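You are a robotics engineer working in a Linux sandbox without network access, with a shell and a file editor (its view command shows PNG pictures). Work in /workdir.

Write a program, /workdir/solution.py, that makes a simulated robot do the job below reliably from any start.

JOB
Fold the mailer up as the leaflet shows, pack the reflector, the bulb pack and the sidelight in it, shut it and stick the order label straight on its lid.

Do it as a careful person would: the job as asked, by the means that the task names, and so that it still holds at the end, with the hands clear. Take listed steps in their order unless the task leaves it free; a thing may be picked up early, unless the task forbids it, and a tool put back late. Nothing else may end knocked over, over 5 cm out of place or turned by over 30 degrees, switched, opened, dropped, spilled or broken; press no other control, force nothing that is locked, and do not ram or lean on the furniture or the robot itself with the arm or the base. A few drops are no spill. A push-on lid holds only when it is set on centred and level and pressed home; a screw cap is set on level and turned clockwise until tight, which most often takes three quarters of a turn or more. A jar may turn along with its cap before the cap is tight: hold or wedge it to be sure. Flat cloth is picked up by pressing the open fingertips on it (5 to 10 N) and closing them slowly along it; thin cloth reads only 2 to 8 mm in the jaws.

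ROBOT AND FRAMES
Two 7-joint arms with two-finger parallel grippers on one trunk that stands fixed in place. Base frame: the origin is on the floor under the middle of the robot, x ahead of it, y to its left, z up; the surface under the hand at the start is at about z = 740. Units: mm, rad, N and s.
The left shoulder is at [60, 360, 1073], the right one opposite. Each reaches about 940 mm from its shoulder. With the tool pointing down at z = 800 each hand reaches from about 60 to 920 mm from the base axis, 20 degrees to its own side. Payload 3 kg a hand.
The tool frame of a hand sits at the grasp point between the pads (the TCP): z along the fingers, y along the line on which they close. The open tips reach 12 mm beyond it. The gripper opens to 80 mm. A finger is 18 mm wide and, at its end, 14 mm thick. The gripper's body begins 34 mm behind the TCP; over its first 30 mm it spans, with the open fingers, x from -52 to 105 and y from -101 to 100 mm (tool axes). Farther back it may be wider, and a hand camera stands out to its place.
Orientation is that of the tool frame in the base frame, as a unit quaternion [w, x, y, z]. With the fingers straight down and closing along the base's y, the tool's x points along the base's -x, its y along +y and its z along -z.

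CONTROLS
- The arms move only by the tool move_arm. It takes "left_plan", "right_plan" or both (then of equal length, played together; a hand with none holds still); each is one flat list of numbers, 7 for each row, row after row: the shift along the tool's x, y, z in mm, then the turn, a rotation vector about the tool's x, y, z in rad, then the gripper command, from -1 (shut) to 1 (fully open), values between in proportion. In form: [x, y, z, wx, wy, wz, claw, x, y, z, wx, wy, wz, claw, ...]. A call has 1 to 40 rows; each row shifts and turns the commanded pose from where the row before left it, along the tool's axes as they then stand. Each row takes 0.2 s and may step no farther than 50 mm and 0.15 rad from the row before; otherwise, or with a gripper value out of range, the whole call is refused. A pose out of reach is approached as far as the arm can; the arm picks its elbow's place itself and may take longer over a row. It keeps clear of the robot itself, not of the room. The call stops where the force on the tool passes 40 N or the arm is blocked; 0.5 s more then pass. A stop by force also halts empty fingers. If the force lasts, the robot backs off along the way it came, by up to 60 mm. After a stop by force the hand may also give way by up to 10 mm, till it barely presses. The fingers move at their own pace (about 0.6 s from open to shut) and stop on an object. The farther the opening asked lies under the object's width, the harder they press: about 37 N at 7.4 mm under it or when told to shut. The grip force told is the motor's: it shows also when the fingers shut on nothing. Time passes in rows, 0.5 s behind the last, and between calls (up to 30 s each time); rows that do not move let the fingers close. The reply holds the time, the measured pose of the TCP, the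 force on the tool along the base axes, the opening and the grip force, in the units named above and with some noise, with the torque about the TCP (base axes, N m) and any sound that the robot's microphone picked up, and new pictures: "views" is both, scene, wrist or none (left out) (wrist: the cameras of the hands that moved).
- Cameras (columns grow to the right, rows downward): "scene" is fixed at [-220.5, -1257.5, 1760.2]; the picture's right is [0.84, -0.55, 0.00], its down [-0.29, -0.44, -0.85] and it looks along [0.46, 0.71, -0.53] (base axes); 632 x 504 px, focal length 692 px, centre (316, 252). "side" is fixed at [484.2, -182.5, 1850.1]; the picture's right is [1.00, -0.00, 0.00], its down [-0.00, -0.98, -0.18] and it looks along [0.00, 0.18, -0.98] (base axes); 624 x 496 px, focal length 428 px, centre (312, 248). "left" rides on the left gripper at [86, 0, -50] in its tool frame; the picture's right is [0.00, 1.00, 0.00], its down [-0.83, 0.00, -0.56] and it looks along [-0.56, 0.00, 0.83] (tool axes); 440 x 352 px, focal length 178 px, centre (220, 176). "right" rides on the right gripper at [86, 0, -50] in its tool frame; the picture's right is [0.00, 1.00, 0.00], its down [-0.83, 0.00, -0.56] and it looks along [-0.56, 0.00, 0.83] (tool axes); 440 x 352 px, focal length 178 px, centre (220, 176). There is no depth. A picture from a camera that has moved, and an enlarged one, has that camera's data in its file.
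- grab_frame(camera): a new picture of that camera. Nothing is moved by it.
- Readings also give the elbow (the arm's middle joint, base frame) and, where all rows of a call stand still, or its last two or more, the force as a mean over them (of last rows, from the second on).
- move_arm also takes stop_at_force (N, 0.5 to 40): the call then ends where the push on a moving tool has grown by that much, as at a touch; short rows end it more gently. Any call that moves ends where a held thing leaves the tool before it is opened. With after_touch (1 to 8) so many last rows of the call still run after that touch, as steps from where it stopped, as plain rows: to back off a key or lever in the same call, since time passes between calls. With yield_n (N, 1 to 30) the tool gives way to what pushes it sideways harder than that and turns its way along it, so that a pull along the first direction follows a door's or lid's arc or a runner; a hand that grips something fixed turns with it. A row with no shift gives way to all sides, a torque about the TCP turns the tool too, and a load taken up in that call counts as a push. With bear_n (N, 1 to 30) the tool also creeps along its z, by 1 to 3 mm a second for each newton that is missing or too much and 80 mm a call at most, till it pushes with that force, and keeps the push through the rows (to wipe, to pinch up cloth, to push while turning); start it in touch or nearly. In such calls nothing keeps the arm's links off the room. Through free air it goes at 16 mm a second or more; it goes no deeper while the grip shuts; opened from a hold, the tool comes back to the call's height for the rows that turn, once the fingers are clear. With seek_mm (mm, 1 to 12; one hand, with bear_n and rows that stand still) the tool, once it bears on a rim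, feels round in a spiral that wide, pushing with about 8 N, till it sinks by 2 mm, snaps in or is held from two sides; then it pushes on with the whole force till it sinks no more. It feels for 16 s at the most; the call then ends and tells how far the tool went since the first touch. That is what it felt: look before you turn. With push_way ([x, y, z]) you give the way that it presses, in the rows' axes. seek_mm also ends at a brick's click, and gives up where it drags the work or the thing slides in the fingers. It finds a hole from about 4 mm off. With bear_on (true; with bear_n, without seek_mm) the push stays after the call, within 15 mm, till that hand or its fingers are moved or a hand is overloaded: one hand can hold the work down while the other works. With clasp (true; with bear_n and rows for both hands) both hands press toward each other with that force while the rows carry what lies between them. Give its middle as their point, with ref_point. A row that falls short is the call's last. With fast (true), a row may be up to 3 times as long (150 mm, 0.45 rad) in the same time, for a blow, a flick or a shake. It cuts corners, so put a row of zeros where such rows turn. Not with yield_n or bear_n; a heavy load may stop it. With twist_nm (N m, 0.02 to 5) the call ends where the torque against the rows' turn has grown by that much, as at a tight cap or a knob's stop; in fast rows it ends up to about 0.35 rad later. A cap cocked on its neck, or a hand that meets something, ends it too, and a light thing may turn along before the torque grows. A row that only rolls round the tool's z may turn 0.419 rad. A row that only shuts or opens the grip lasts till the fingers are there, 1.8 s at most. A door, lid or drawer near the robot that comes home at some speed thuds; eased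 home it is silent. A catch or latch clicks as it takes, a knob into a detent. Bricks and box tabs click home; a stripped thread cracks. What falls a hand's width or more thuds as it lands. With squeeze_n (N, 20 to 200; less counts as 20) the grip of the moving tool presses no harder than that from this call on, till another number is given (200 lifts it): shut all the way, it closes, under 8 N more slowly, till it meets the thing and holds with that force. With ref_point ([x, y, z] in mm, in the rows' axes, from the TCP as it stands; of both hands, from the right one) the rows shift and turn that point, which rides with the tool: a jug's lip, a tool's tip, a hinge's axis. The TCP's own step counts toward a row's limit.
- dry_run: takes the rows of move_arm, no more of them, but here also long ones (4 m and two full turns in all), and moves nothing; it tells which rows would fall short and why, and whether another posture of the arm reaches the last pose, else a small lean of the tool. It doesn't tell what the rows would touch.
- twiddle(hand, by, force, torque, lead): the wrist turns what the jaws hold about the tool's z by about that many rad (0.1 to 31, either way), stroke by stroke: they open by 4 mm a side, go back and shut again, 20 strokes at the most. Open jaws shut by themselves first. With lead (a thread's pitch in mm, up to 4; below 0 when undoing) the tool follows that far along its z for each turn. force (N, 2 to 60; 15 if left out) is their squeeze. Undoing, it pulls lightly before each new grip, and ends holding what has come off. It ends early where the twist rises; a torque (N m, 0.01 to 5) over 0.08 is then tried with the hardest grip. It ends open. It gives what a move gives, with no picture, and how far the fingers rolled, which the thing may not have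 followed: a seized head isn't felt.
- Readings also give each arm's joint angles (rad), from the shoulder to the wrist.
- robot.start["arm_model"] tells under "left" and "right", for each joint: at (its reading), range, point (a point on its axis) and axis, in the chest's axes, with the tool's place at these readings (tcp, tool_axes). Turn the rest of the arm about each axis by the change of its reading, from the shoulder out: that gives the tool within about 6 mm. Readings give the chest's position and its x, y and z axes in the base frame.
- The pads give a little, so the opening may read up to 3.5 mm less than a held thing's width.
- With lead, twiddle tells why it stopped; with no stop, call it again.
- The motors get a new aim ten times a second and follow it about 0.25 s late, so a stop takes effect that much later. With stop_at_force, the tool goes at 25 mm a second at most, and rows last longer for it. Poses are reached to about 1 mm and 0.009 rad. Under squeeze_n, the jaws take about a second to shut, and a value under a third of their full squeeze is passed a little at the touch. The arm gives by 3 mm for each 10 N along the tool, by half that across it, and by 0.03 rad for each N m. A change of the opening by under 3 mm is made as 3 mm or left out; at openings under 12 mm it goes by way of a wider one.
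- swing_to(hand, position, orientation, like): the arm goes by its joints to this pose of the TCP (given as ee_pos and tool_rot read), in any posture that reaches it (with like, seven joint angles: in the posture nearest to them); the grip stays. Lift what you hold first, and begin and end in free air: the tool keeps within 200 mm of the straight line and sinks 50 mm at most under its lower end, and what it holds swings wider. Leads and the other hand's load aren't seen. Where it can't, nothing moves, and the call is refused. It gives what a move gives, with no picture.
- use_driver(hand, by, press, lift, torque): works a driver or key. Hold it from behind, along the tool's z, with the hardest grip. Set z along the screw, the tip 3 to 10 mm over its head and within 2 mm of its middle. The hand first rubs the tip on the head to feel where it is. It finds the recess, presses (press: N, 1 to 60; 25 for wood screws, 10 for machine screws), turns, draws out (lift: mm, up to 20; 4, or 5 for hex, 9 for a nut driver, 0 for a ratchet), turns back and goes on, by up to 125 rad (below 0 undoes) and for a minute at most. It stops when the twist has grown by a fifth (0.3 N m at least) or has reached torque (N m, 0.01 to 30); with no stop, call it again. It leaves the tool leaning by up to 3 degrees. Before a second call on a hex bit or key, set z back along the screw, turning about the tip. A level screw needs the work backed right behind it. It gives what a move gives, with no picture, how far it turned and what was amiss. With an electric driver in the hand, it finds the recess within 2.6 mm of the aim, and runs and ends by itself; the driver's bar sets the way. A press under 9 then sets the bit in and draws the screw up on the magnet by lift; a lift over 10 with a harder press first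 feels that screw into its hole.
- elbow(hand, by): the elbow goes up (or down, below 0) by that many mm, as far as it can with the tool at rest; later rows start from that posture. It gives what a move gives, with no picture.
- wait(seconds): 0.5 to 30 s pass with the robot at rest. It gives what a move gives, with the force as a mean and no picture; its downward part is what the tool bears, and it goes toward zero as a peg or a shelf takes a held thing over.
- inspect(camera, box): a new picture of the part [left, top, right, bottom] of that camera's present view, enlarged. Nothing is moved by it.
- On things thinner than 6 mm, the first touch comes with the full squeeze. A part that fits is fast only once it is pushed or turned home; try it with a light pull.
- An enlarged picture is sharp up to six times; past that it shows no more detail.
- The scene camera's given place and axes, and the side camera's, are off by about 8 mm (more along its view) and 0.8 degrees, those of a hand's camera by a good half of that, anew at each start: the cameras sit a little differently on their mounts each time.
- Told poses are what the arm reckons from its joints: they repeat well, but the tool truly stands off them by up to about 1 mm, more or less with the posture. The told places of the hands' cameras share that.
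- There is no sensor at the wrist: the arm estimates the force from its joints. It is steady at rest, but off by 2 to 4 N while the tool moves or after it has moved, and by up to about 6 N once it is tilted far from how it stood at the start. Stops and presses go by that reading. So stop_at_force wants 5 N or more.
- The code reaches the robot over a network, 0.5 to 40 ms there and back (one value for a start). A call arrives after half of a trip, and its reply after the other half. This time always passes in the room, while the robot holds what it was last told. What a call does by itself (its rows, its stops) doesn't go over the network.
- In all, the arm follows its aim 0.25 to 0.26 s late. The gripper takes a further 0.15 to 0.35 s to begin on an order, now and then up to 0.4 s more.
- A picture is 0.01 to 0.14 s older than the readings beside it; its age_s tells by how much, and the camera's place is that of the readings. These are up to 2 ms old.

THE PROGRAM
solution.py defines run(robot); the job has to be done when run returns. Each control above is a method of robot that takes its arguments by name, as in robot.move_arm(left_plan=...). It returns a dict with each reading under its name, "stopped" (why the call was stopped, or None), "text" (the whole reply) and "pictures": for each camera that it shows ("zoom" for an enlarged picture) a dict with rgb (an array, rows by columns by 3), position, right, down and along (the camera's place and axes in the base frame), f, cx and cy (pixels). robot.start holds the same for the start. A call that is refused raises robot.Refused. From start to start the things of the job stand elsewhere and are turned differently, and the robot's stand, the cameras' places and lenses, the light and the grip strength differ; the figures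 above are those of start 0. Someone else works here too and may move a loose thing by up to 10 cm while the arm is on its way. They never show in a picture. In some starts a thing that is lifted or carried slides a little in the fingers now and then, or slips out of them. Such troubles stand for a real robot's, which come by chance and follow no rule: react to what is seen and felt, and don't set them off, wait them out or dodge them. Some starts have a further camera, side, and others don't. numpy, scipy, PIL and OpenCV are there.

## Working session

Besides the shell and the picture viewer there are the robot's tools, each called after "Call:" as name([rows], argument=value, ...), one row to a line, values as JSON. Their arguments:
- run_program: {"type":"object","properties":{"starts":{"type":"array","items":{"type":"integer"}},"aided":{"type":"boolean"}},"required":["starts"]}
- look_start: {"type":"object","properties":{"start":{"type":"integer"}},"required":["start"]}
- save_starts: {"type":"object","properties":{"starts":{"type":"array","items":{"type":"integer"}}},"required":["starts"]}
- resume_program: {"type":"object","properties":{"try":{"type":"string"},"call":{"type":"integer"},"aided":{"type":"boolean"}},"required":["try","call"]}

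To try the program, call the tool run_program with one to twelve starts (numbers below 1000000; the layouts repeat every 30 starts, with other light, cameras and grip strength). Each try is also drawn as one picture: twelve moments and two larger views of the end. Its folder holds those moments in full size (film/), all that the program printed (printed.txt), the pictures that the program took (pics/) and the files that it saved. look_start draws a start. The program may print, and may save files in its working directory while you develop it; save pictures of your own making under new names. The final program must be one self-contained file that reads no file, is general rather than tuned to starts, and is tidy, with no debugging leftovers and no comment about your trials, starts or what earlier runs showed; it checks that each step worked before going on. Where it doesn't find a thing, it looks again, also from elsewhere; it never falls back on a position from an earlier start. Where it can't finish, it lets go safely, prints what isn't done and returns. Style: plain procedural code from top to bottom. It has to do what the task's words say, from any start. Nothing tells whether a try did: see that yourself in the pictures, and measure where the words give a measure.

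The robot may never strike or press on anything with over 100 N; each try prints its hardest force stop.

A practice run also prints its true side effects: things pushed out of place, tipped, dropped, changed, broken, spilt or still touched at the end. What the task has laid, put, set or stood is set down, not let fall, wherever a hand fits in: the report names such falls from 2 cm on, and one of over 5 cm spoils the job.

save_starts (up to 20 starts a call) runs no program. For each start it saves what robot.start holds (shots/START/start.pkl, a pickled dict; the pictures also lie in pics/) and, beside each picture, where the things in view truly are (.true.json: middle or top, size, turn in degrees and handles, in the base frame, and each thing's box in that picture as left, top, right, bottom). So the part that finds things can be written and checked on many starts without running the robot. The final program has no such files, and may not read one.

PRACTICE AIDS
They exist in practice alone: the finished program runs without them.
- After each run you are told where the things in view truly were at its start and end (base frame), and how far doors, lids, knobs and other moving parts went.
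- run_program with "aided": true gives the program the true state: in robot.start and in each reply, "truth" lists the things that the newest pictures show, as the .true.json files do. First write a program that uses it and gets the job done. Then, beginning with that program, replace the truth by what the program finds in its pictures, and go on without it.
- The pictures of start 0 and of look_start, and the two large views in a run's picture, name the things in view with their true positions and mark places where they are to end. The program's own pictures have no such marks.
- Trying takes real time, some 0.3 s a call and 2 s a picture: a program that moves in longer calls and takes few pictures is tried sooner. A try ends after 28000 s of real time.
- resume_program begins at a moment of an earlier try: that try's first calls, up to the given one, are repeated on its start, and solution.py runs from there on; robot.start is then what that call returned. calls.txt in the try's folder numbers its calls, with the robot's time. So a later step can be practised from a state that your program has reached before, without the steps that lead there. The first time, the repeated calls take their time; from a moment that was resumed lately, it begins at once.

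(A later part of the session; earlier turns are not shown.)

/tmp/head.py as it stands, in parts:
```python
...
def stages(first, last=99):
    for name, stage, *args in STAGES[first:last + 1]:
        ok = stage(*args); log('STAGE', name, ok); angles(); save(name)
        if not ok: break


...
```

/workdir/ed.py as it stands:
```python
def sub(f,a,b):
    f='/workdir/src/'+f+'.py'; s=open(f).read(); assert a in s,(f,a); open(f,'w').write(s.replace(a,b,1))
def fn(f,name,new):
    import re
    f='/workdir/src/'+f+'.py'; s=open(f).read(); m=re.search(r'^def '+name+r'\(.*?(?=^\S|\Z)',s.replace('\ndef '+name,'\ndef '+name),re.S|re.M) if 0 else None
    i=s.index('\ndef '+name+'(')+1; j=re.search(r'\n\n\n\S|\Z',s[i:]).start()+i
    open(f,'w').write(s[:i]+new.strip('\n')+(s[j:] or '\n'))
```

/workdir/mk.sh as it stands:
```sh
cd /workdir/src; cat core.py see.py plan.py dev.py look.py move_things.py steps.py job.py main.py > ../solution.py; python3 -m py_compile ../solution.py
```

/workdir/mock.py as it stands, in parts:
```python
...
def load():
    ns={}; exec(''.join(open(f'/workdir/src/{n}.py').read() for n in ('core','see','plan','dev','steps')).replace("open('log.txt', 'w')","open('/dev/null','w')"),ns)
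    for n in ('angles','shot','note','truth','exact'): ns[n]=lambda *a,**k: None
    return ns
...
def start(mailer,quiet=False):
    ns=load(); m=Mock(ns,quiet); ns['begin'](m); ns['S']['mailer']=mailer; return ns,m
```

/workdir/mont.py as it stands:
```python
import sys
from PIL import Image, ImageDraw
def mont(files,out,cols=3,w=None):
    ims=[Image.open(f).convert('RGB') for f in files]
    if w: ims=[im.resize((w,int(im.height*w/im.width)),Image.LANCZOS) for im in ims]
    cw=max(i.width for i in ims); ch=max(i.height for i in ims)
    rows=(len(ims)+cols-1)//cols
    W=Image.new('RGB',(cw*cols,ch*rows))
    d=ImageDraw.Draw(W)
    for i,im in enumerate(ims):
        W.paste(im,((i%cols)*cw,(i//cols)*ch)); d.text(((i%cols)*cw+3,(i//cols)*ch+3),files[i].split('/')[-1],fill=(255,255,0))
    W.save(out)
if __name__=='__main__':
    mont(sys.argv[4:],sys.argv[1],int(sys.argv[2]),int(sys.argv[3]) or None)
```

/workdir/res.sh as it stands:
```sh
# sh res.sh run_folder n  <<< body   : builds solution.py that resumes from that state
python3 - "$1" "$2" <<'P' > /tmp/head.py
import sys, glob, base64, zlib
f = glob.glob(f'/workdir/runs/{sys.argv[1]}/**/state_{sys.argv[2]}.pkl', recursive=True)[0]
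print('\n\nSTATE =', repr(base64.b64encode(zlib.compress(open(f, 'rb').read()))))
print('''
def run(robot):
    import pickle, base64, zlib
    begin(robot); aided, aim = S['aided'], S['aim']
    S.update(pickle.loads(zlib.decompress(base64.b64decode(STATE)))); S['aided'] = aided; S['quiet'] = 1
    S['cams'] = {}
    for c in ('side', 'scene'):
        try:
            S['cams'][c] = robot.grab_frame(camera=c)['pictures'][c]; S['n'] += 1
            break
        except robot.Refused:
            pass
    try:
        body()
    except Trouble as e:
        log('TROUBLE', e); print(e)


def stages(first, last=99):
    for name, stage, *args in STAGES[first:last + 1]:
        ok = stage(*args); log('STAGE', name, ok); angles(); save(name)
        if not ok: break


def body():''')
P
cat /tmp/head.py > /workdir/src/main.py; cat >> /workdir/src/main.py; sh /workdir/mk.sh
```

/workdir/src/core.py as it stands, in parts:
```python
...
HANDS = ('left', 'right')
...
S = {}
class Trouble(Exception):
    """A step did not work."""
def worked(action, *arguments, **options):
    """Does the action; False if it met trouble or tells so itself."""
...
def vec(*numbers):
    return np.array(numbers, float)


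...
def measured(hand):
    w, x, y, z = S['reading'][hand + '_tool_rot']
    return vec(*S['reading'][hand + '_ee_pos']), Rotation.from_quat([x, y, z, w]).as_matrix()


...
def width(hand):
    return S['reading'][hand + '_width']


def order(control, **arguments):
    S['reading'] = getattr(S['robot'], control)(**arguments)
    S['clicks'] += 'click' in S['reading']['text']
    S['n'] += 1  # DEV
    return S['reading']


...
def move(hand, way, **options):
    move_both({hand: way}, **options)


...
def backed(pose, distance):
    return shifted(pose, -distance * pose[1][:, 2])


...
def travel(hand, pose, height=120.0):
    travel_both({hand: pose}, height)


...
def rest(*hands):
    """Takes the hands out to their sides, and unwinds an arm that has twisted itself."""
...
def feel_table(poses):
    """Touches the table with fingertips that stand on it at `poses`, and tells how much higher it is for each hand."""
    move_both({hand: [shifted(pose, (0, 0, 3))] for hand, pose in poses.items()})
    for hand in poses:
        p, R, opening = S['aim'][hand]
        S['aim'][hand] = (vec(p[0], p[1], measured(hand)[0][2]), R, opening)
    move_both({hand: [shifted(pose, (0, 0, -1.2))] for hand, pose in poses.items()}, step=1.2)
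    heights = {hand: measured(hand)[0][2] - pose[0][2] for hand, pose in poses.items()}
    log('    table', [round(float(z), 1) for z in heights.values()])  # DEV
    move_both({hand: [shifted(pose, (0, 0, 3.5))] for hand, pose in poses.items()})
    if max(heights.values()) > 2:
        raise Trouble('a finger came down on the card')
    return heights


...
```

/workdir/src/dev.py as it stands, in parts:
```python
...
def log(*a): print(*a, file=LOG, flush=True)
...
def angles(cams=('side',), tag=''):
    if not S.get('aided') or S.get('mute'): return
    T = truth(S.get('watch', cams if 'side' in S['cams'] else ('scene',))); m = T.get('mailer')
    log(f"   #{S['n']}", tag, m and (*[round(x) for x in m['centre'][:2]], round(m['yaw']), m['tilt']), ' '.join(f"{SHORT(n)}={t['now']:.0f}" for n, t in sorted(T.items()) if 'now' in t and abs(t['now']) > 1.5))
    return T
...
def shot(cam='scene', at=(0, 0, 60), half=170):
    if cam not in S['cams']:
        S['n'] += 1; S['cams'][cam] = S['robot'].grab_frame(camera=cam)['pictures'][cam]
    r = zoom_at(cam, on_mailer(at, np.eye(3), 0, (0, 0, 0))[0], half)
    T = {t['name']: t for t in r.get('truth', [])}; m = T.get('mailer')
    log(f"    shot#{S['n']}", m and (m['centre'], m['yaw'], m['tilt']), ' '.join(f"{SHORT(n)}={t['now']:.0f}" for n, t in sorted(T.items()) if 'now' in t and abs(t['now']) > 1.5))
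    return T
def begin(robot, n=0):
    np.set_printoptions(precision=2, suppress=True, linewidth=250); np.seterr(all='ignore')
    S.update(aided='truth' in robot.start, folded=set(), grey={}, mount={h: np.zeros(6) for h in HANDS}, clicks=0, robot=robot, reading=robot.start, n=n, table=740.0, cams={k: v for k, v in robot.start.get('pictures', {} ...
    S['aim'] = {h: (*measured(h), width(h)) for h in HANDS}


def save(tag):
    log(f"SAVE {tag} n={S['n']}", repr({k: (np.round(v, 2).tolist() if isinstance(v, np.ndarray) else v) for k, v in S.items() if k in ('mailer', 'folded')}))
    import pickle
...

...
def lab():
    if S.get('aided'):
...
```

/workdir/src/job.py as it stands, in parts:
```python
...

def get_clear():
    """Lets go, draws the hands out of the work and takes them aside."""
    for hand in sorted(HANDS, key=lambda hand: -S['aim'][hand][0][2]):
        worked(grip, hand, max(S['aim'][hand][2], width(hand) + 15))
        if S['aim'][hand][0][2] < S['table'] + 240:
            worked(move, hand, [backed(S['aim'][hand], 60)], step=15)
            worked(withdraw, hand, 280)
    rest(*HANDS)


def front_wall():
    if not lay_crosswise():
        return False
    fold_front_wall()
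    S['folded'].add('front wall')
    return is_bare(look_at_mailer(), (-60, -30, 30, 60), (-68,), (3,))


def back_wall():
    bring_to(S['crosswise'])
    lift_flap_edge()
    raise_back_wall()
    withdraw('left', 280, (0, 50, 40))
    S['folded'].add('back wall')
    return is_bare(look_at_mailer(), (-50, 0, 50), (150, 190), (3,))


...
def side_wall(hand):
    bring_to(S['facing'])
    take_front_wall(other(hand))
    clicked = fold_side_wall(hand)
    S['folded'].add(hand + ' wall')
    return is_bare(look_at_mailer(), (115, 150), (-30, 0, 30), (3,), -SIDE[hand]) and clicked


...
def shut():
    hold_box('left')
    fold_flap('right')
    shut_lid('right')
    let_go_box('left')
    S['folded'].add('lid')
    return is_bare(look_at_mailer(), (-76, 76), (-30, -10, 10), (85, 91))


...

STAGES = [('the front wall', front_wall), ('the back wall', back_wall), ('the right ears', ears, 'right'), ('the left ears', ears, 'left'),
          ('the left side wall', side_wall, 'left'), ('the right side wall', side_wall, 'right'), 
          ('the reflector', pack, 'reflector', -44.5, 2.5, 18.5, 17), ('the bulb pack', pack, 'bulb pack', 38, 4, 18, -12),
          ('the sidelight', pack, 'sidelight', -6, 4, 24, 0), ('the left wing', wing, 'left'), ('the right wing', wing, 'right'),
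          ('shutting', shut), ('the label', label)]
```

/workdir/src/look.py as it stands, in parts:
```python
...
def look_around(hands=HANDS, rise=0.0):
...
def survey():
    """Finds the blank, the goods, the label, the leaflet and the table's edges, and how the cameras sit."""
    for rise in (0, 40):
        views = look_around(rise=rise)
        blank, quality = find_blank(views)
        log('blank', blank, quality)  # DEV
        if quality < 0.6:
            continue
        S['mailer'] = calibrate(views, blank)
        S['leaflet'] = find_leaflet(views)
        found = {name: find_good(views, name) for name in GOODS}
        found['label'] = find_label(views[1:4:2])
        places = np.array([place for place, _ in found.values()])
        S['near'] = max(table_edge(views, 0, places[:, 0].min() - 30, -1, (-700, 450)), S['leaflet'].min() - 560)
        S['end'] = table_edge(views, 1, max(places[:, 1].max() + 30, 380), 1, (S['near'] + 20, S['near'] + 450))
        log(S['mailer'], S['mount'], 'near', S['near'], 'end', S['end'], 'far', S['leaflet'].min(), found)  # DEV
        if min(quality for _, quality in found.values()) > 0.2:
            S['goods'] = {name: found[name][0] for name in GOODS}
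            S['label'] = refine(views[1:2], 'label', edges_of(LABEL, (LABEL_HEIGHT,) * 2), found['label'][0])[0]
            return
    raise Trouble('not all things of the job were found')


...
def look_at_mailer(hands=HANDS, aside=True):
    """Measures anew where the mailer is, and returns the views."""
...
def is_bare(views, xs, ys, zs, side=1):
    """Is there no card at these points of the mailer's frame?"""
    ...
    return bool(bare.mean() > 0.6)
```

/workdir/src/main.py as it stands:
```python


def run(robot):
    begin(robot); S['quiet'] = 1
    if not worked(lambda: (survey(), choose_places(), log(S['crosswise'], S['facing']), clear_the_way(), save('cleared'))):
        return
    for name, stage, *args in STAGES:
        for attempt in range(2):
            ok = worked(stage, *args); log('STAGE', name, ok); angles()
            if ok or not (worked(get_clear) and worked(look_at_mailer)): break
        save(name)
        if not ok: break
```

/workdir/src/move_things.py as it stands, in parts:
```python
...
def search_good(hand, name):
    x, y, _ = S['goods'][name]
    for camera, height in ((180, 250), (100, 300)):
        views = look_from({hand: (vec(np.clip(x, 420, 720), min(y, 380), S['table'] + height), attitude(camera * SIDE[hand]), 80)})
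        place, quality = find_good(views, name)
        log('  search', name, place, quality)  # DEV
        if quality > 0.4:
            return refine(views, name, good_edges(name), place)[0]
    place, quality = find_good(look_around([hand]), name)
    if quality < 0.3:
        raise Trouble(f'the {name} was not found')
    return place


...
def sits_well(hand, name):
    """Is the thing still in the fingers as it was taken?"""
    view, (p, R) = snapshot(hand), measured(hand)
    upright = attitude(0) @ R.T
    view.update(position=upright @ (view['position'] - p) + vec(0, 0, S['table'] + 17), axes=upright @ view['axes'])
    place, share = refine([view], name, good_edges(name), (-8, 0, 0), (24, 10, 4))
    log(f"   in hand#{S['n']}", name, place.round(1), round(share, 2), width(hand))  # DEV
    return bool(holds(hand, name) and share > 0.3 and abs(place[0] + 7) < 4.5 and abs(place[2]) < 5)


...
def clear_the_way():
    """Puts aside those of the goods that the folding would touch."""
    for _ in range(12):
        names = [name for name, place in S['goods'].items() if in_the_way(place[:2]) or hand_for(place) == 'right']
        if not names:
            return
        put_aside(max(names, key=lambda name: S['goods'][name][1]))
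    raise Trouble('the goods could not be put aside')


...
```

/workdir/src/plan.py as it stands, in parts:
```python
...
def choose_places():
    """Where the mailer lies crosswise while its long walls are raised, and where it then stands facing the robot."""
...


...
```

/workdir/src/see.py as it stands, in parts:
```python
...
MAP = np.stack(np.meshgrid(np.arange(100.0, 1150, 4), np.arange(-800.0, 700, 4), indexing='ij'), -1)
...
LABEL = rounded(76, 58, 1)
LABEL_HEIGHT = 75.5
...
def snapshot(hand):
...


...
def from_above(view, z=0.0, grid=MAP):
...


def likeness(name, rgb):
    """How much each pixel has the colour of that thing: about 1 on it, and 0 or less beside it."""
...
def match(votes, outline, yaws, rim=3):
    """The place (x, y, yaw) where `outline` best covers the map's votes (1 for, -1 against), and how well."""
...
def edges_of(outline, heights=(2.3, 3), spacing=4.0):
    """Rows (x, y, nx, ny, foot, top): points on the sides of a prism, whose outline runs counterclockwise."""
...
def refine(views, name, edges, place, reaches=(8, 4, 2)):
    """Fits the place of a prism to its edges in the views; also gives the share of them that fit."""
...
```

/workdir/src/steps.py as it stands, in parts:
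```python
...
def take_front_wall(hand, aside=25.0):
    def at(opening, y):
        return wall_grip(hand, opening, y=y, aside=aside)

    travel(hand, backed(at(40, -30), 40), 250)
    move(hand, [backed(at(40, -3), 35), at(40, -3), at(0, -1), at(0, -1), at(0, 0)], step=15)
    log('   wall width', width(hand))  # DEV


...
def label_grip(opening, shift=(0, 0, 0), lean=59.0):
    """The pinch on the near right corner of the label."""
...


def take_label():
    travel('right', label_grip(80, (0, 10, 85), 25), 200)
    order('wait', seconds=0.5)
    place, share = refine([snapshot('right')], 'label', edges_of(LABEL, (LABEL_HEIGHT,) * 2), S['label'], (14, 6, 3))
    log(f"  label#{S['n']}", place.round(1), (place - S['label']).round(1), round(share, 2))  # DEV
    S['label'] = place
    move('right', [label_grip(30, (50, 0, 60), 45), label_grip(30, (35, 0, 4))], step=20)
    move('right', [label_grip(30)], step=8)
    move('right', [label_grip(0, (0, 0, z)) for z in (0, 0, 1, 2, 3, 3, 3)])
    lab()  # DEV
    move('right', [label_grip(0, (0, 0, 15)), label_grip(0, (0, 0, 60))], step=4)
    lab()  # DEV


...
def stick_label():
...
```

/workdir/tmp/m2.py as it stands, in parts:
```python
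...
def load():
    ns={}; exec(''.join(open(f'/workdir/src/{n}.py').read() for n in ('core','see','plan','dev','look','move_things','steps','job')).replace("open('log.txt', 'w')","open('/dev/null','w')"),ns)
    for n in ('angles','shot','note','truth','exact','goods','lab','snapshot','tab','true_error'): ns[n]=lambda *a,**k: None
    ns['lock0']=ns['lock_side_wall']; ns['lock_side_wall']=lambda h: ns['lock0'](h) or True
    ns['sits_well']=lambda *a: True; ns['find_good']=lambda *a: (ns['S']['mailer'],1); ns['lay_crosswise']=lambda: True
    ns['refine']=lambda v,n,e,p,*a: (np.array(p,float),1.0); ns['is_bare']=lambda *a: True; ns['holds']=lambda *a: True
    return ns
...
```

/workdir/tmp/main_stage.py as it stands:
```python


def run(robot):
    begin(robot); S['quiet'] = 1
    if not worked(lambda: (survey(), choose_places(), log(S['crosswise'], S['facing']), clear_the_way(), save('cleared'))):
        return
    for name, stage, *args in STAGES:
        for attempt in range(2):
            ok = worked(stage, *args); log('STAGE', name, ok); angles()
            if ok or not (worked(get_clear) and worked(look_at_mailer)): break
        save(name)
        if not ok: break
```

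```bash
cd /workdir && cat src/see.py
```

```text
def mirrored(half):
    return np.array(half + [(-x, y) for x, y in half[::-1]], float)


def rounded(length, breadth, radius):
    corners = [(x * (length / 2 - radius), y * (breadth / 2 - radius)) for x, y in ((1, -1), (1, 1), (-1, 1), (-1, -1))]
    return np.array([(x + radius * cos(90 * k + a), y + radius * sin(90 * k + a))
                     for k, (x, y) in enumerate(corners) for a in (-90, -60, -30, 0)])


BLANK = mirrored([(12, -114.7), (80, -114.7), (109, -110.6), (132.6, -96.5), (132, -52.6), (149.5, -53.3), (155, -49), (219.7, -45.9),
                  (219.7, 45.9), (155, 49), (149.5, 53.3), (132, 52.6), (132.6, 96.5), (108, 111), (87, 111.5), (77, 117.2),
                  (97.6, 123.5), (113, 135.7), (131.1, 158.8), (131.1, 188.8), (80, 207.2), (72.6, 218), (72.5, 253.3),
                  (66.3, 265.3), (54.2, 271.4)])
MAP = np.stack(np.meshgrid(np.arange(100.0, 1150, 4), np.arange(-800.0, 700, 4), indexing='ij'), -1)
GOODS = {'reflector': (87.3, 33, 8.3), 'bulb pack': (70.5, 44, 1), 'sidelight': (68.5, 32.7, 16.3)}
GOOD_SIDES = {'reflector': (10.4, 15), 'bulb pack': (5, 16.5), 'sidelight': (9.8, 14.3)}
LABEL = rounded(76, 58, 1)
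LABEL_HEIGHT = 75.5
FEEDER = rounded(124, 142, 1) + (0, 42)


def placed(points, place):
    """Points (x, y) of a thing's own frame in the base frame, with the thing at `place` (x, y, yaw)."""
    return np.asarray(points, float) @ rot_z(place[2])[:2, :2].T + vec(*place[:2])


def lifted(points, z):
    """Points (x, y) at the height z over the table."""
    return np.concatenate([points, (S['table'] + z + 0 * points[..., 0])[..., None]], -1)


def take_view(hand, picture):
    """The picture in units of the table's grey, with NaN where the hand itself shows."""
    rgb = picture['rgb'].astype(np.float32) + 1
    rgb[226:, :158] = rgb[226:, 276:] = rgb[300:] = np.nan
    if hand not in S['grey']:
        S['grey'][hand] = np.median(rgb[(np.abs(np.log(rgb[..., 0] / rgb[..., 2])) < 0.27) & (rgb[..., 1] > 60)], 0)
    axes = np.array([picture['right'], picture['down'], picture['along']]).T
    return dict(picture, hand=hand, rgb=rgb / S['grey'][hand], axes=axes, position=vec(*picture['position']))


def snapshot(hand):
    S['n'] += 1  # DEV
    reply = S['robot'].grab_frame(camera=hand)
    S['last_truth'] = reply.get('truth', [])  # DEV
    return take_view(hand, reply['pictures'][hand])


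def camera_of(view):
    """The camera's place and axes, corrected for the way that it sits on its mount."""
    mount = S['mount'][view['hand']]
    return view['position'] + view['axes'] @ mount[:3], view['axes'] @ Rotation.from_rotvec(np.radians(mount[3:])).as_matrix()


def project(view, points):
    position, axes = camera_of(view)
    q = (points - position) @ axes
    return vec(view['cx'], view['cy']) + view['f'] * q[..., :2] / np.maximum(q[..., 2:], 1)


def sample(image, uv):
    uv = (np.clip(uv, -9, 9999) - 0.5).astype(np.float32)
    return cv2.remap(image, uv[..., 0], uv[..., 1], cv2.INTER_LINEAR, borderValue=[np.nan] * 3)


def from_above(view, z=0.0, grid=MAP):
    return sample(view['rgb'], project(view, lifted(grid, z)))


def likeness(name, rgb):
    """How much each pixel has the colour of that thing: about 1 on it, and 0 or less beside it."""
    r, g, b = np.moveaxis(rgb, -1, 0)
    if name == 'reflector':
        return (r - 2.5 * g + 1.5 * b) / 0.5
    if name == 'bulb pack':
        return (b - r) / 0.4
    if name == 'sidelight':
        return np.maximum(np.minimum(r - g - 0.3, g - b) / 0.35, np.minimum((r - 1.6) / 0.3, np.minimum(r - g - 0.1, g - b) / 0.1))
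    if name == 'label':
        return np.minimum((r - 1) / 0.5, (r - b) / 0.1 + 0.3) * (r < 1.35 * b)
    if name == 'leaflet':
        return (r - b) / 0.2
    return (r - b) / 0.48 * ((r < 1.55 * g) & (g < 1.9 * b))


def match(votes, outline, yaws, rim=3):
    """The place (x, y, yaw) where `outline` best covers the map's votes (1 for, -1 against), and how well."""
    half = int(np.abs(np.linalg.norm(outline, axis=1)).max() / 4) + rim + 1
    padded = cv2.copyMakeBorder(votes.astype(np.float32), *[half] * 4, cv2.BORDER_CONSTANT, value=0)
    best = (-1.0, None)
    for yaw in yaws:
        inside = np.zeros((2 * half + 1,) * 2, np.float32)
        cv2.fillPoly(inside, [np.int32(16 * (placed(outline, (0, 0, yaw))[:, ::-1] / 4 + half))], 1, shift=4)
        pattern = 2 * inside - cv2.dilate(inside, cv2.getStructuringElement(cv2.MORPH_ELLIPSE, (2 * rim + 1,) * 2))
        scores = cv2.matchTemplate(padded, pattern, cv2.TM_CCORR) / np.abs(pattern).sum()
        if scores.max() > best[0]:
            best = (scores.max(), vec(*MAP[np.unravel_index(scores.argmax(), scores.shape)], yaw))
    return best[::-1]


def votes_of(views, name, z):
    """For each cell of the map, from -1 to 1: do the views that show it show the thing there?"""
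    maps = [from_above(view, z) for view in views]
    seen = sum(np.isfinite(rgb[..., 0]) for rgb in maps)
    return (2.0 * sum(likeness(name, rgb) > 0.5 for rgb in maps) - seen) / np.maximum(seen, 1)


def edges_of(outline, heights=(2.3, 3), spacing=4.0):
    """Rows (x, y, nx, ny, foot, top): points on the sides of a prism, whose outline runs counterclockwise."""
    rows = []
    for a, b in zip(outline, np.roll(outline, -1, 0)):
        length = np.linalg.norm(b - a)
        way, count = (b - a) / length, int(length / spacing)
        rows += [(*(a + way * length * (k + 0.5) / count), way[1], -way[0], *heights) for k in range(count)]
    return np.array(rows)


def find_edges(view, name, edges, place, reach):
    """Where the thing ends in the picture, near these edges of a prism: rows (x, y, z, u, v, nu, nv)."""
    points, out = placed(edges[:, :2], place), placed(edges[:, 2:4], (0, 0, place[2]))
    z = np.where(((camera_of(view)[0][:2] - points) * out).sum(1) > 0, edges[:, 4], edges[:, 5])
    uv = project(view, lifted(points, z))
    normal = project(view, lifted(points + out[:, ::-1] * (-1, 1), z)) - uv
    normal = normal[:, ::-1] * (-1, 1) / (np.linalg.norm(normal, axis=1, keepdims=True) + 1e-9)
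    steps = np.arange(-reach - 4, reach + 4.1, 0.5)
    profiles = sample(likeness(name, view['rgb']), uv[:, None] + steps[:, None] * normal[:, None])
    windows = np.lib.stride_tricks.sliding_window_view(profiles, 17, 1)
    falls = np.nan_to_num((windows[..., 4:8].mean(2) - windows[..., 9:13].mean(2)) * (windows[..., 13:].mean(2) < 0.4))
    best = falls.argmax(1)
    window = windows[np.arange(len(best)), best]
    inner, outer = window[:, 1:4].mean(1), window[:, 13:16].mean(1)
    good = (inner - outer > 0.35) & (falls.max(1) > 0.2) & np.isfinite(window).all(1)
    shift = steps[best + 4] - 0.25 + 0.5 * (window[:, 4:13] - outer[:, None]).sum(1) / np.maximum(inner - outer, 0.1)
    return np.c_[edges[:, :2], z, uv + shift[:, None] * normal, normal][good]


def misses(view, found, place):
    """How far, in pixels, the edges of a thing at `place` lie from those that were found."""
    return ((project(view, lifted(placed(found[:, :2], place), found[:, 2])) - found[:, 3:5]) * found[:, 5:]).sum(1)


def softened(pixels):
    return pixels / np.sqrt(1 + np.abs(pixels) / 0.3)


def refine(views, name, edges, place, reaches=(8, 4, 2)):
    """Fits the place of a prism to its edges in the views; also gives the share of them that fit."""
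    def pixels(x):
        return np.concatenate([misses(view, rows, x) for view, rows in zip(views, found)])

    for reach in reaches:
        found, start = [find_edges(view, name, edges, place, reach) for view in views], vec(*place)
        place = least_squares(lambda x: np.r_[softened(pixels(x)), 0.01 * (x - start)], start, max_nfev=15).x
    return place, (np.abs(pixels(place)) < 1.5).sum() / len(edges) / len(views)


def find_blank(views):
    return match(votes_of(views, 'card', 3), BLANK, range(-180, 180, 4), 8)


def find_good(views, name):
    return match(votes_of(views, name, 14) * (MAP[..., 1] < S.get('end', 640)), rounded(*GOODS[name]), range(-90, 90, 10))


def find_label(views):
    votes = cv2.morphologyEx(votes_of(views, 'label', LABEL_HEIGHT), cv2.MORPH_CLOSE, np.ones((4, 4)))
    return match(votes * (MAP[..., 0] < S['leaflet'].min() + 60), LABEL, range(-170, -10, 5))


def under_blank():
    corners = np.int32((placed(BLANK, S['mailer']) - MAP[0, 0])[:, ::-1] / 4 + 0.5)
    return cv2.dilate(cv2.fillPoly(np.zeros(MAP.shape[:2], np.uint8), [corners], 1), np.ones((5, 5))) > 0


def find_leaflet(views):
    """For each y of the map, the x at which the leaflet begins."""
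    shown = np.uint8((votes_of(views, 'leaflet', 0) > 0) & (MAP[..., 0] > S['mailer'][0]) & ~under_blank())
    _, parts, sizes, _ = cv2.connectedComponentsWithStats(cv2.morphologyEx(shown, cv2.MORPH_OPEN, np.ones((5, 5))))
    if len(sizes) < 2:
        raise Trouble('the leaflet was not found')
    leaflet = cv2.dilate(np.uint8(parts == 1 + sizes[1:, 4].argmax()), np.ones((1, 9)))
    return np.where(leaflet, MAP[..., 0], 2000).min(0)


def table_edge(views, axis, start, way, band):
    """The first line that runs right across `band`, going along `axis` from `start`; else where the views end."""
    grid = np.moveaxis(MAP, axis, 0)
    grid = grid[:, (grid[0, :, 1 - axis] > band[0]) & (grid[0, :, 1 - axis] < band[1])]
    rgb = np.concatenate([from_above(view, 0, np.ascontiguousarray(grid)) for view in views], 1)
    steps = np.ma.median(np.ma.masked_invalid(np.abs(rgb[4:] - rgb[:-4]).sum(2)), axis=1).filled(1)
    steps[[0, -1]] = 1
    lines = grid[2:-2, 0, axis][steps > 0.18]
    return lines[way * (lines - start) > 0][::way][0] + 4 * way


def calibrate(views, place):
    """Fits the place of the flat blank and the mounts of both cameras to the views."""
    def residuals(x):
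        S['mount'] = {'left': x[3:9], 'right': x[9:]}
        pixels = np.concatenate([misses(view, edges, x[:3]) for view, edges in zip(views, found)])
        return np.r_[softened(pixels), 0.3 * x[3:] / np.tile([4, 4, 7, 0.5, 0.5, 0.5], 2)]

    x = np.r_[place, S['mount']['left'], S['mount']['right']]
    for reach in (10, 4, 2):
        found = [find_edges(view, 'card', edges_of(BLANK), x[:3], reach) for view in views]
        x = least_squares(residuals, x, x_scale='jac', max_nfev=12).x
        residuals(x)
    return x[:3]
```

```bash
cd /workdir && sed -n '/SAVE the reflector/,/SAVE the sidelight/p' runs/080_start8/log.txt | grep -v drift | cut -c1-170; ls runs/080_start8/pics | tr '\n' ' ' | cut -c1-100; ls runs/080_start8/pics | grep "left.png" | tr '\n' ' '
```

```text
SAVE the reflector n=288 {'folded': {'left wall', 'front wall', 'back wall', 'right wall'}, 'mailer': [493.65, 11.91, -90.04]}
  bulb pack#291 [584.1 375.3   0.4] [0.1 0.3 0.4] 1.0
   width 42.5
  look#295 [493.8  13.3 -90.5] moved [ 0.2  1.4 -0.4] 1.0 ('err', array([-1.3,  0.8]), np.float64(0.5))
   in hand#298 bulb pack [-5.8 -1.3 -0.4] 0.48 42.5
   in hand#300 bulb pack [-5.6 -1.1 -0.7] 0.49 42.5
   #303  (493, 12, -91, 0) bw=89 fw=90 liw=91 l=6 rbe=89 rfe=89 riw=90 row=90 rwt=90
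   goods r (array([-45.,   5.,  11.]), -91, 0) b (array([38.,  8., 11.]), -90, 0) s (array([-273.,  151.,    8.]), -92, 0)
  search bulb pack [500. -28.   0.] 0.49769586
  packed#310 bulb pack [39.  9.]
STAGE the bulb pack True
   #311  (493, 12, -91, 0) low=90 lwt=88 rfe=89 riw=90 row=90 rwt=90 tf=21
SAVE the bulb pack n=311 {'folded': {'left wall', 'front wall', 'back wall', 'right wall'}, 'mailer': [493.83, 13.32, -90.47]}
  sidelight#314 [644.8 285.5  -1.2] [ 0.8  0.5 -1.2] 1.0
   width 33.8
  look#318 [494.2  13.3 -90.5] moved [ 0.4 -0.  -0.1] 1.0 ('err', array([-1.3,  1.2]), np.float64(0.5))
   in hand#321 sidelight [-6.7 -0.7 -1.5] 0.83 33.8
   in hand#323 sidelight [-7.3 -0.7 -1.5] 0.88 33.8
#325 t628 l p -6 -4 23 e -0.3 -0.1 22.7 F 0 -1 0 w34  the left wrist leant on something, up to 5 N
   #326  (494, 12, -91, 0) bw=89 fw=90 lbe=89 lfe=89 liw=91 low=90 lwt=88 l=6 rfe=89 riw=90
   goods r (array([-45.,   4.,  11.]), -90, 0) b (array([38.,  8., 11.]), -89, 0) s (array([-6.,  7., 11.]), -91, 0)
  search sidelight [500.  20. -10.] 0.7777777
  unwind left [ 0.61 -0.36 -0.58  2.51 -0.24  0.95  0.2 ]
  packed#334 sidelight [-5.  8.]
STAGE the sidelight True
   #335  (494, 12, -91, 0) low=90 lwt=88 rfe=89 riw=90 row=90 rwt=90 tf=20
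SAVE the sidelight n=335 {'folded': {'left wall', 'front wall', 'back wall', 'right wall'}, 'mailer': [494.22, 13.32, -90.52]}
000_left.json 000_left.png 000_right.json 000_right.png 000_scene.json 000_scene.png 000_side.json 0
000_left.png 002_left.png 006_left.png 009_left.png 013_left.png 016_left.png 021_left.png 034_left.png 046_left.png 055_left.png 058_left.png 063_left.png 074_left.png 086_left.png 109_left.png 149_left.png 162_left.png 190_left.png 214_left.png 217_left.png 247_left.png 251_left.png 255_left.png 261_left.png 305_left.png 312_left.png 319_left.png 321_left.png 328_left.png 331_left.png 336_left.png 343_left.png 345_left.png 352_left.png 355_left.png 360_left.png 367_left.png 369_left.png 376_left.png 379_left.png 398_left.png 417_left.png 453_left.png 471_left.png 495_left.png 
```

```bash
cd /workdir && grep -h "leant" runs/080_*/log.txt runs/075_*/log.txt | cut -c1-140; python3 mont.py tmp/o.png 3 440 runs/080_start8/pics/{328,352,376}_left.png
```

```text
#243 t530 r p 86 -5 31 e 1.9 -1.8 -4.4 F -2 1 8 w13  the right wrist leant on something, up to 6 N heard: click
#246 t532 r p 86 -5 32 e 2.1 -1.4 -5.0 F -1 -1 -1 w18 q 1.4 0.7 -0.7 2.2 0.3 0.5 0.6  right hand out of reach, approached as far as the arm 
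#319 t627 l p -5 -5 26 e -1.1 1.1 19.6 F 2 -2 6 w34  the left wrist leant on something, up to 6 N
#321 t630 l p -6 -34 92 e 0.2 0.7 0.4 F -0 2 3 w42  the left wrist leant on something, up to 6 N
#346 t660 l p -7 -3 23 e 0.7 -0.8 23.1 F -0 0 0 w34  the left wrist leant on something, up to 5 N
#325 t628 l p -6 -4 23 e -0.3 -0.1 22.7 F 0 -1 0 w34  the left wrist leant on something, up to 5 N
```

View /workdir/tmp/o.png

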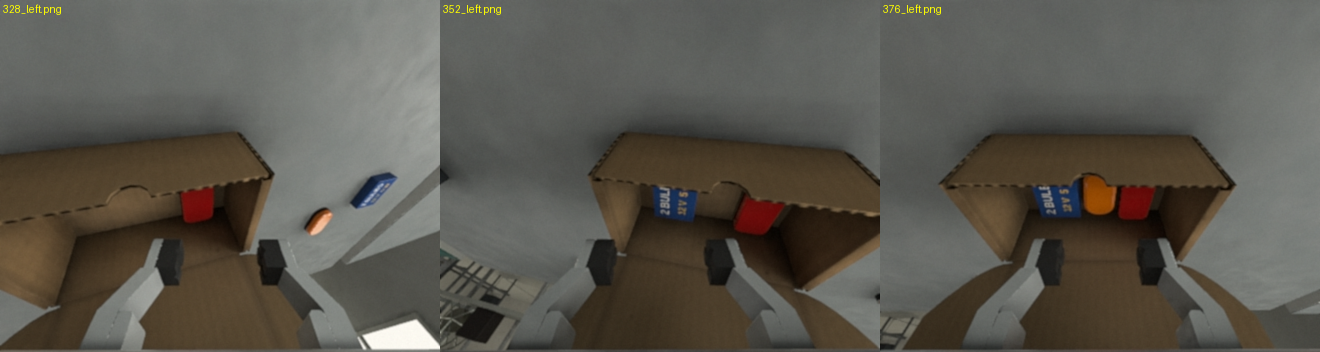

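```bash
cd /workdir && python3 - <<'E'
from ed import *
fn('see', 'votes_of', '''
def votes_of(views, name, z, print_cells=1):
    """For each cell of the map, from -1 to 1: do the views that show it show the thing there? Print is closed over."""
    maps = [from_above(view, z) for view in views]
    seen = sum(np.isfinite(rgb[..., 0]) for rgb in maps)
    votes = (2.0 * sum(likeness(name, rgb) > 0.5 for rgb in maps) - seen) / np.maximum(seen, 1)
    return cv2.morphologyEx(votes, cv2.MORPH_CLOSE, np.ones((print_cells, print_cells)))
''')
sub('see', "votes_of(views, name, 14) *", "votes_of(views, name, 14, 3) *")
fn('see', 'find_label', '''
def find_label(views):
    return match(votes_of(views, 'label', LABEL_HEIGHT, 4) * (MAP[..., 0] < S['leaflet'].min() + 60), LABEL, range(-170, -10, 5))
''')
sub('move_things', "np.clip(x, 420, 720)", "np.clip(x + 50, 420, 720)")
sub('core', "for hand, pose in poses.items()}, step=1.2)", "for hand, pose in poses.items()}, step=0.6)")
sub('steps', "    log('   wall width', width(hand))  # DEV\n", "    if not 1 < width(hand) < 7:\n        raise Trouble('the front wall is not in the fingers')\n")
fn('steps', 'take_label', '''
def look_at_label():
    """Measures the label on its feeder from close by."""
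    for _ in range(3):
        travel('right', label_grip(80, (0, 10, 85), 25), 200)
        order('wait', seconds=0.5)
        place, share = refine([snapshot('right')], 'label', edges_of(LABEL, (LABEL_HEIGHT,) * 2), S['label'], (14, 6, 3))
        log(f"  label#{S['n']}", place.round(1), (place - S['label']).round(1), round(share, 2))  # DEV
        if share > 0.6:
            return place
        place, quality = find_label(look_around(['right'])[:2])
        if quality < 0.2 or np.linalg.norm(place[:2] - S['label'][:2]) > 130:
            break
        S['label'] = place
    raise Trouble('the label is not on its feeder')


def take_label():
    S['label'] = look_at_label()
    move('right', [label_grip(30, (50, 0, 60), 45), label_grip(30, (35, 0, 4))], step=20)
    move('right', [label_grip(30)], step=8)
    move('right', [label_grip(0, (0, 0, z)) for z in (0, 0, 1, 2, 3, 3, 3)])
    lab()  # DEV
    move('right', [label_grip(0, (0, 0, 15)), label_grip(0, (0, 0, 60))], step=4)
    lab()  # DEV
''')
E
grep -h "  label#" runs/07[45]_*/log.txt runs/080_*/log.txt; grep -h -o "'label': (array([^)]*), np.float32([0-9.]*" runs/07[45]_*/log.txt runs/080_*/log.txt | sed 's/array//;s/np.float32//' | tr '\n' ' '; grep -h "in hand" runs/07[45]_*/log.txt runs/080_*/log.txt | awk '{print $3, $(NF-1)}' | sort | awk '{a[$1]=a[$1]" "$2} END{for(k in a) print k, a[k]}'; grep -h "bare" runs/07[45]_*/log.txt runs/080_*/log.txt | grep -v " 1.0$"; grep -h "look#" runs/07[45]_*/log.txt runs/080_*/log.txt | sed 's/.*\] \([0-9.]*\) .*/\1/' | sort -n | head -8 | tr '\n' ' '
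```

```text
  label#396 [ 354.4 -567.8  -74.7] [ 1.1  0.2 -0. ] 1.0
  label#415 [ 519.5 -300.2  -98.6] [-0.2 -0.8  0.2] 1.0
  label#403 [ 424.9 -431.3  -83.8] [-0.3  0.6  0.1] 1.0
  label#410 [ 519.8 -352.5 -121. ] [-0.6 -0.4 -0.1] 0.98
  label#425 [ 497.4 -511.1  -90. ] [-0.5  0.4  0.2] 1.0
  label#406 [ 444.3 -419.5  -69.8] [-1.  -1.  -0.1] 1.0
  label#408 [ 562.6 -410.9  -87.7] [-0.3  0.1  0.2] 1.0
  label#407 [ 385.1 -580.2  -52. ] [ 0.6  0.6 -0.1] 0.98
  label#403 [ 470.3 -412.5 -118. ] [ 0.2  0.2 -0. ] 1.0
  label#407 [ 534.9 -407.  -114.1] [-0.5 -0.3 -0. ] 1.0
  label#420 [ 615.2 -418.8  -87. ] [-0.2 -0.4  0.1] 1.0
  label#429 [ 421.9 -600.3  -76.8] [ 0.3 -0.5  0.2] 0.97
  label#409 [ 428.7 -435.3  -96.8] [-0.5  0.1 -0.1] 1.0
'label': (([ 356., -564.,  -75.]), (0.91433895 'label': (([ 524., -296.,  -95.]), (0.88389504 'label': (([ 428., -428.,  -85.]), (0.9363296 'label': (([ 524., -348., -125.]), (0.8293578 'label': (([ 388., -576.,  -50.]), (0.85635346 'label': (([ 620., -416.,  -90.]), (0.89056605 'label': (([ 500., -508.,  -90.]), (0.92830175 'label': (([ 448., -416.,  -70.]), (0.86206895 'label': (([ 568., -408.,  -85.]), (0.8689138 'label': (([ 388., -576.,  -50.]), (0.8600368 'label': (([ 472., -408., -115.]), (0.8654546 'label': (([ 540., -400., -115.]), (0.8527273 'label': (([ 620., -416.,  -90.]), (0.91320753 'label': (([ 424., -596.,  -75.]), (0.8808194 'label': (([ 432., -432.,  -95.]), (0.9325843 sidelight  0.0 0.64 0.7 0.7 0.7 0.72 0.72 0.73 0.73 0.75 0.77 0.77 0.77 0.77 0.77 0.77 0.78 0.78 0.78 0.78 0.81 0.81 0.83 0.84 0.84 0.86 0.88
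reflector  0.0 0.22 0.39 0.4 0.41 0.55 0.6 0.65 0.66 0.66 0.71 0.71 0.71 0.74 0.76 0.76 0.78 0.79 0.79 0.79 0.81 0.81 0.81 0.81 0.82 0.82 0.85 0.86
bulb  0.31 0.33 0.44 0.45 0.45 0.45 0.47 0.48 0.49 0.49 0.49 0.5 0.5 0.56 0.57 0.63 0.64 0.66 0.69 0.69 0.71 0.72 0.73 0.74 0.74 0.74
0.58 0.6 0.62 0.63 0.68 0.69 0.69 0.69 
```

```bash
cd /workdir && grep "in hand.*bulb.* 0\.3[0-9] " runs/07[45]_*/log.txt runs/080_*/log.txt; grep "look#.*\] 0\.\(5\|6\)[0-9]* " runs/07[45]_*/log.txt runs/080_*/log.txt | cut -c1-170
```

```text
runs/075_start3/log.txt:   in hand#315 bulb pack [-5.  -0.2  0.7] 0.31 41.8
runs/080_start10/log.txt:   in hand#294 bulb pack [-5.3 -0.   0.6] 0.33 41.6
runs/074_start14/log.txt:  look#101 [447.6 -66.7  -3.1] moved [  2.9 -10.9  -3. ] 0.58 ('err', array([0.6, 0.3]), np.float64(-0.1))
runs/074_start9/log.txt:  look#124 [ 467.5 -110.5   13.8] moved [  1.8 -43.7  14.5] 0.6 ('err', array([ 0.4, -0.6]), np.float64(-0.2))
runs/075_start2/log.txt:  look#217 [486.8  23.6 -91.2] moved [-7.  -6.8 -1.7] 0.63 ('err', array([1.4, 1.8]), np.float64(-0.2))
runs/075_start2/log.txt:  look#240 [489.5  19.6 -91.5] moved [ 2.7 -4.  -0.3] 0.62 ('err', array([1.4, 1.5]), np.float64(-0.5))
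runs/075_start3/log.txt:  look#143 [513.8 -83.1  -1.1] moved [-0.4 -3.7 -0.4] 0.69 ('err', array([ 0.8, -1.1]), np.float64(-0.1))
runs/075_start4/log.txt:  look#119 [560.  -34.9  -2.8] moved [ 0.5 -4.3 -1.4] 0.68 ('err', array([0. , 0.1]), np.float64(0.2))
runs/075_start6/log.txt:  look#103 [470.6 -58.1  -2.6] moved [ 0.7 -5.2 -1.6] 0.69 ('err', array([-0.4, -0.1]), np.float64(0.4))
runs/080_start1/log.txt:  look#121 [498.2 -91.2  -4.7] moved [  1.8 -13.5  -3.8] 0.69 ('err', array([1.1, 0.9]), np.float64(0.3))
runs/080_start2/log.txt:  look#128 [563.4 -69.6  -2.6] moved [ 1.3 -8.4 -2.6] 0.69 ('err', array([0.4, 0.4]), np.float64(0.4))
```

```bash
cd /workdir && for s in 1 2 7 8 10 11; do sed -n '/SAVE the front wall/,/SAVE the back wall/p' runs/080_start$s/log.txt | grep "look#" | cut -c1-90; done; sed -n '/SAVE the front wall/,/SAVE the back wall/p' runs/080_start1/log.txt | grep -v drift | cut -c1-150; sed -n 292,298p runs/080_start10/calls.txt;  ls runs/080_start10/pics | grep "left.png" | tr '\n' ' '
```

```text
  look#121 [498.2 -91.2  -4.7] moved [  1.8 -13.5  -3.8] 0.69 ('err', array([1.1, 0.9]), n
  look#128 [563.4 -69.6  -2.6] moved [ 1.3 -8.4 -2.6] 0.69 ('err', array([0.4, 0.4]), np.f
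  look#129 [462.4 -74.2  -1.6] moved [ 0.7 -5.7 -1.6] 0.72 ('err', array([0.3, 0.8]), np.f
  look#121 [514.4 -87.3  -3.4] moved [ 1.6 -8.4 -2.2] 0.7 ('err', array([0.4, 0.7]), np.fl
  look#118 [499.9 -61.7  -2.5] moved [ 0.9 -7.7 -2.1] 0.7 ('err', array([-0.1,  0.3]), np.
  look#118 [510.5 -51.6  -2.1] moved [ 0.9 -5.5 -1.7] 0.71 ('err', array([0.5, 0.4]), np.f
SAVE the front wall n=90 {'folded': {'front wall'}, 'mailer': [496.4, -77.75, -0.83]}
#92 t176 r p -36 175 10 e -0.4 0.2 -5.9 F -3 -4 18 w40 
#95 t180 l p 40 330 0 e -0.3 0.3 -1.4 F -1 0 5 w80 
    table [0.2]
#97 t184 l p 40 323 1 e -0.3 -3.0 -0.1 F 2 8 4 w79 
#98 t187 l p 41 304 43 e -0.6 -2.7 -0.6 F 4 8 3 w79 
   #99  (495, -79, -1, 0) tf=48
#105 t206 r p -187 -0 3 e -0.5 0.2 -4.4 F -4 -3 13 w66 
#106 t206 r p -187 -0 3 e -0.5 0.2 -5.2 F -4 -4 16 w66 
   #110  (491, -82, -2, 12) bw=20 lfe=-9 liw=8 low=-5 lwt=8 l=20 tf=25
#112 t233 l p -0 17 32 e 0.1 -0.3 -0.9 F -0 2 5 w12 
   #113  (497, -92, -5, 0) bw=135 fw=85 lfe=-9 l=10
   #116  (497, -92, -5, 0) bw=79 lfe=-9 l=9
  look#121 [498.2 -91.2  -4.7] moved [  1.8 -13.5  -3.8] 0.69 ('err', array([1.1, 0.9]), np.float64(0.3))
  unwind left [-1.9   0.44  2.19  2.45 -0.42  1.01  0.58]
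  bare (-50, 0, 50) (150, 190) (3,) 1 1.0
STAGE the back wall True
   #124  (497, -92, -5, 0) bw=78 fw=85 lfe=-9 l=9 rfe=-9 tf=24
SAVE the back wall n=124 {'folded': {'back wall', 'front wall'}, 'mailer': [498.16, -91.21, -4.68]}
292 591.6 s grab_frame
293 594.5 s move_arm
294 594.5 s grab_frame
295 596.1 s move_arm
296 597.6 s move_arm
297 597.6 s grab_frame
298 600.3 s move_arm
000_left.png 002_left.png 006_left.png 009_left.png 013_left.png 016_left.png 021_left.png 032_left.png 046_left.png 056_left.png 069_left.png 081_left.png 105_left.png 146_left.png 157_left.png 185_left.png 208_left.png 211_left.png 241_left.png 244_left.png 248_left.png 254_left.png 298_left.png 305_left.png 312_left.png 314_left.png 321_left.png 324_left.png 329_left.png 336_left.png 338_left.png 345_left.png 348_left.png 353_left.png 360_left.png 362_left.png 368_left.png 372_left.png 391_left.png 410_left.png 446_left.png 463_left.png 487_left.png 
```

```bash
cd /workdir && python3 mont.py tmp/o.png 3 440 runs/080_start10/pics/{336,338,312}_left.png
```

```text
(no output)
```

View /workdir/tmp/o.png

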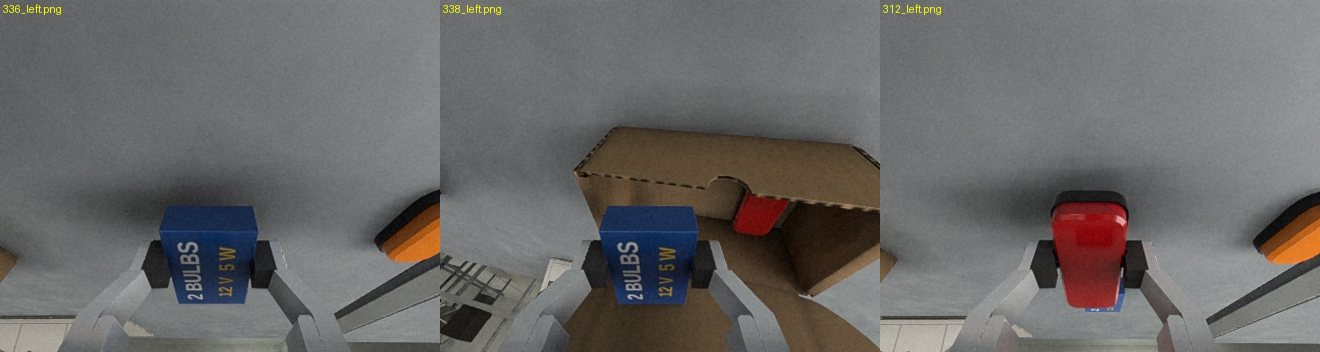

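```bash
cd /workdir && grep -h "in hand.* 0\.2[0-9] " runs/07[45]_*/log.txt; python3 - <<'E'
from ed import *
sub('move_things', "share > 0.3 and abs(place[0] + 7)", "share > 0.2 and abs(place[0] + 7)")
sub('steps', "if quality < 0.2 or np.linalg.norm", "if quality < 0.5 or np.linalg.norm")
sub('look', "if min(quality for _, quality in found.values()) > 0.2:", "if min(quality for _, quality in found.values()) > 0.3:")
open('src/look.py', 'a').write('''

def is_folded(part, *points):
    """Looks whether the part has left these points, and keeps the record of what is folded."""
    S['folded'].add(part)
    if not is_bare(look_at_mailer(), *points):
        S['folded'].discard(part)
    return part in S['folded']
''')
fn('job', 'get_clear', '''
def get_clear():
    """Sets down what is carried, lets go, draws the hands out of the work and takes them aside."""
    for hand in sorted(HANDS, key=lambda hand: -S['aim'][hand][0][2]):
        p, R, opening = S['aim'][hand]
        if opening == 0 and width(hand) > 25:
            worked(lower, hand, (vec(p[0], p[1], max(S['table'] + 17, p[2] - 195)), R, 0))
        worked(grip, hand, max(opening, width(hand) + 15))
        if p[2] < S['table'] + 240:
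            worked(move, hand, [backed(S['aim'][hand], 60)], step=15)
            worked(withdraw, hand, 280)
    rest(*HANDS)
''')
sub('job', """    S['folded'].add('front wall')
    return is_bare(look_at_mailer(), (-60""", "    return is_folded('front wall', (-60")
sub('job', """    S['folded'].add('back wall')
    return is_bare(look_at_mailer(), (-50""", "    return is_folded('back wall', (-50")
sub('job', """    S['folded'].add(hand + ' wall')
    return is_bare(look_at_mailer(), (115""", "    return is_folded(hand + ' wall', (115")
sub('job', """    S['folded'].add('lid')
    return is_bare(look_at_mailer(), (-76""", "    return is_folded('lid', (-76")
sub('job', """    take_label()
    stick_label()""", """    take_label()
    look_at_mailer(['left'], aside=False)
    stick_label()""")
s = open('src/job.py').read()
s = s[:s.index('STAGES = ')] + '''STAGES = [
    ('finding the things', survey),
    ('making room', clear_the_way),
    ('the front wall', front_wall),
    ('the back wall', back_wall),
    ('the right ears', ears, 'right'),
    ('the left ears', ears, 'left'),
    ('the left side wall', side_wall, 'left'),
    ('the right side wall', side_wall, 'right'),
    ('packing the reflector', pack, 'reflector', -44.5, 2.5, 18.5, 17),
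    ('packing the bulb pack', pack, 'bulb pack', 38, 4, 18, -12),
    ('packing the sidelight', pack, 'sidelight', -6, 4, 24, 0),
    ('the left wing', wing, 'left'),
    ('the right wing', wing, 'right'),
    ('shutting the lid', shut),
    ('the label', label),
]


def tried(stage, *arguments):
    """Does a stage; where it fails, clears the hands, looks anew and does it again."""
    for _ in range(3):
        if worked(stage, *arguments):
            return True
        log('FAILED', stage.__name__, arguments); angles()  # DEV
        worked(get_clear)
        worked(look_at_mailer)
    return False
'''
open('src/job.py', 'w').write(s)
sub('move_things', '''folding would touch."""\n''', '''folding would touch."""\n    choose_places()\n    log(S['crosswise'], S['facing'])  # DEV\n''')
open('tmp/main_stage.py', 'w').write('''

def run(robot):
    np.seterr(all='ignore')
    S.update(robot=robot, reading=robot.start, table=TABLE_HEIGHT, mailer=np.zeros(3), folded=set(), clicks=0, grey={},
             mount={hand: np.zeros(6) for hand in HANDS})
    S['aim'] = {hand: (*measured(hand), width(hand)) for hand in HANDS}
    begin(robot); S['quiet'] = 1  # DEV
    for done, (name, *stage) in enumerate(STAGES):
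        if not tried(*stage):
            print('Not done:', ', '.join(rest_of_it[0] for rest_of_it in STAGES[done:]))
            return
        log('STAGE', name, True); angles(); save(name)  # DEV
''')
sub('core', "S = {}\n", "TABLE_HEIGHT = 740.0\nS = {}\n")
E
grep SAVE runs/080_start2/log.txt | cut -d'{' -f1 | tr '\n' ' '
```

```text
   in hand#258 reflector [-0.4  0.2 -1.5] 0.22 33.7
SAVE cleared n=42  SAVE the front wall n=98  SAVE the back wall n=132  SAVE the right ears n=166  SAVE the left ears n=190  SAVE the left side wall n=231  SAVE the right side wall n=272  SAVE the reflector n=295  SAVE the bulb pack n=318  SAVE the sidelight n=342  SAVE the left wing n=361  SAVE the right wing n=380  SAVE shutting n=417  SAVE the label n=460  
```

```bash
cd /workdir && python3 - <<'E'
import pickle
print({tuple(round(x) for x in pickle.load(open(f'shots/{k}/start.pkl','rb'))['chest position']) for k in range(20)})
E
sed -i 's/^def stages(first, last=99):/def stages(first, last=99):/; s/ok = stage(\*args); log/ok = tried(stage, *args); log/' res.sh
sh res.sh 080_start2 190 <<'E'
    real = lock_side_wall
    def abort(hand):
        globals()['lock_side_wall'] = real
        raise Trouble('test abort')
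    globals()['lock_side_wall'] = abort
    real_angles = angles
    globals()['angles'] = lambda *a, **k: shot('scene', (-60, 0, 60), 150)
    stages(6, 6)
E
```

```text
{(0, 0, 1073)}
```

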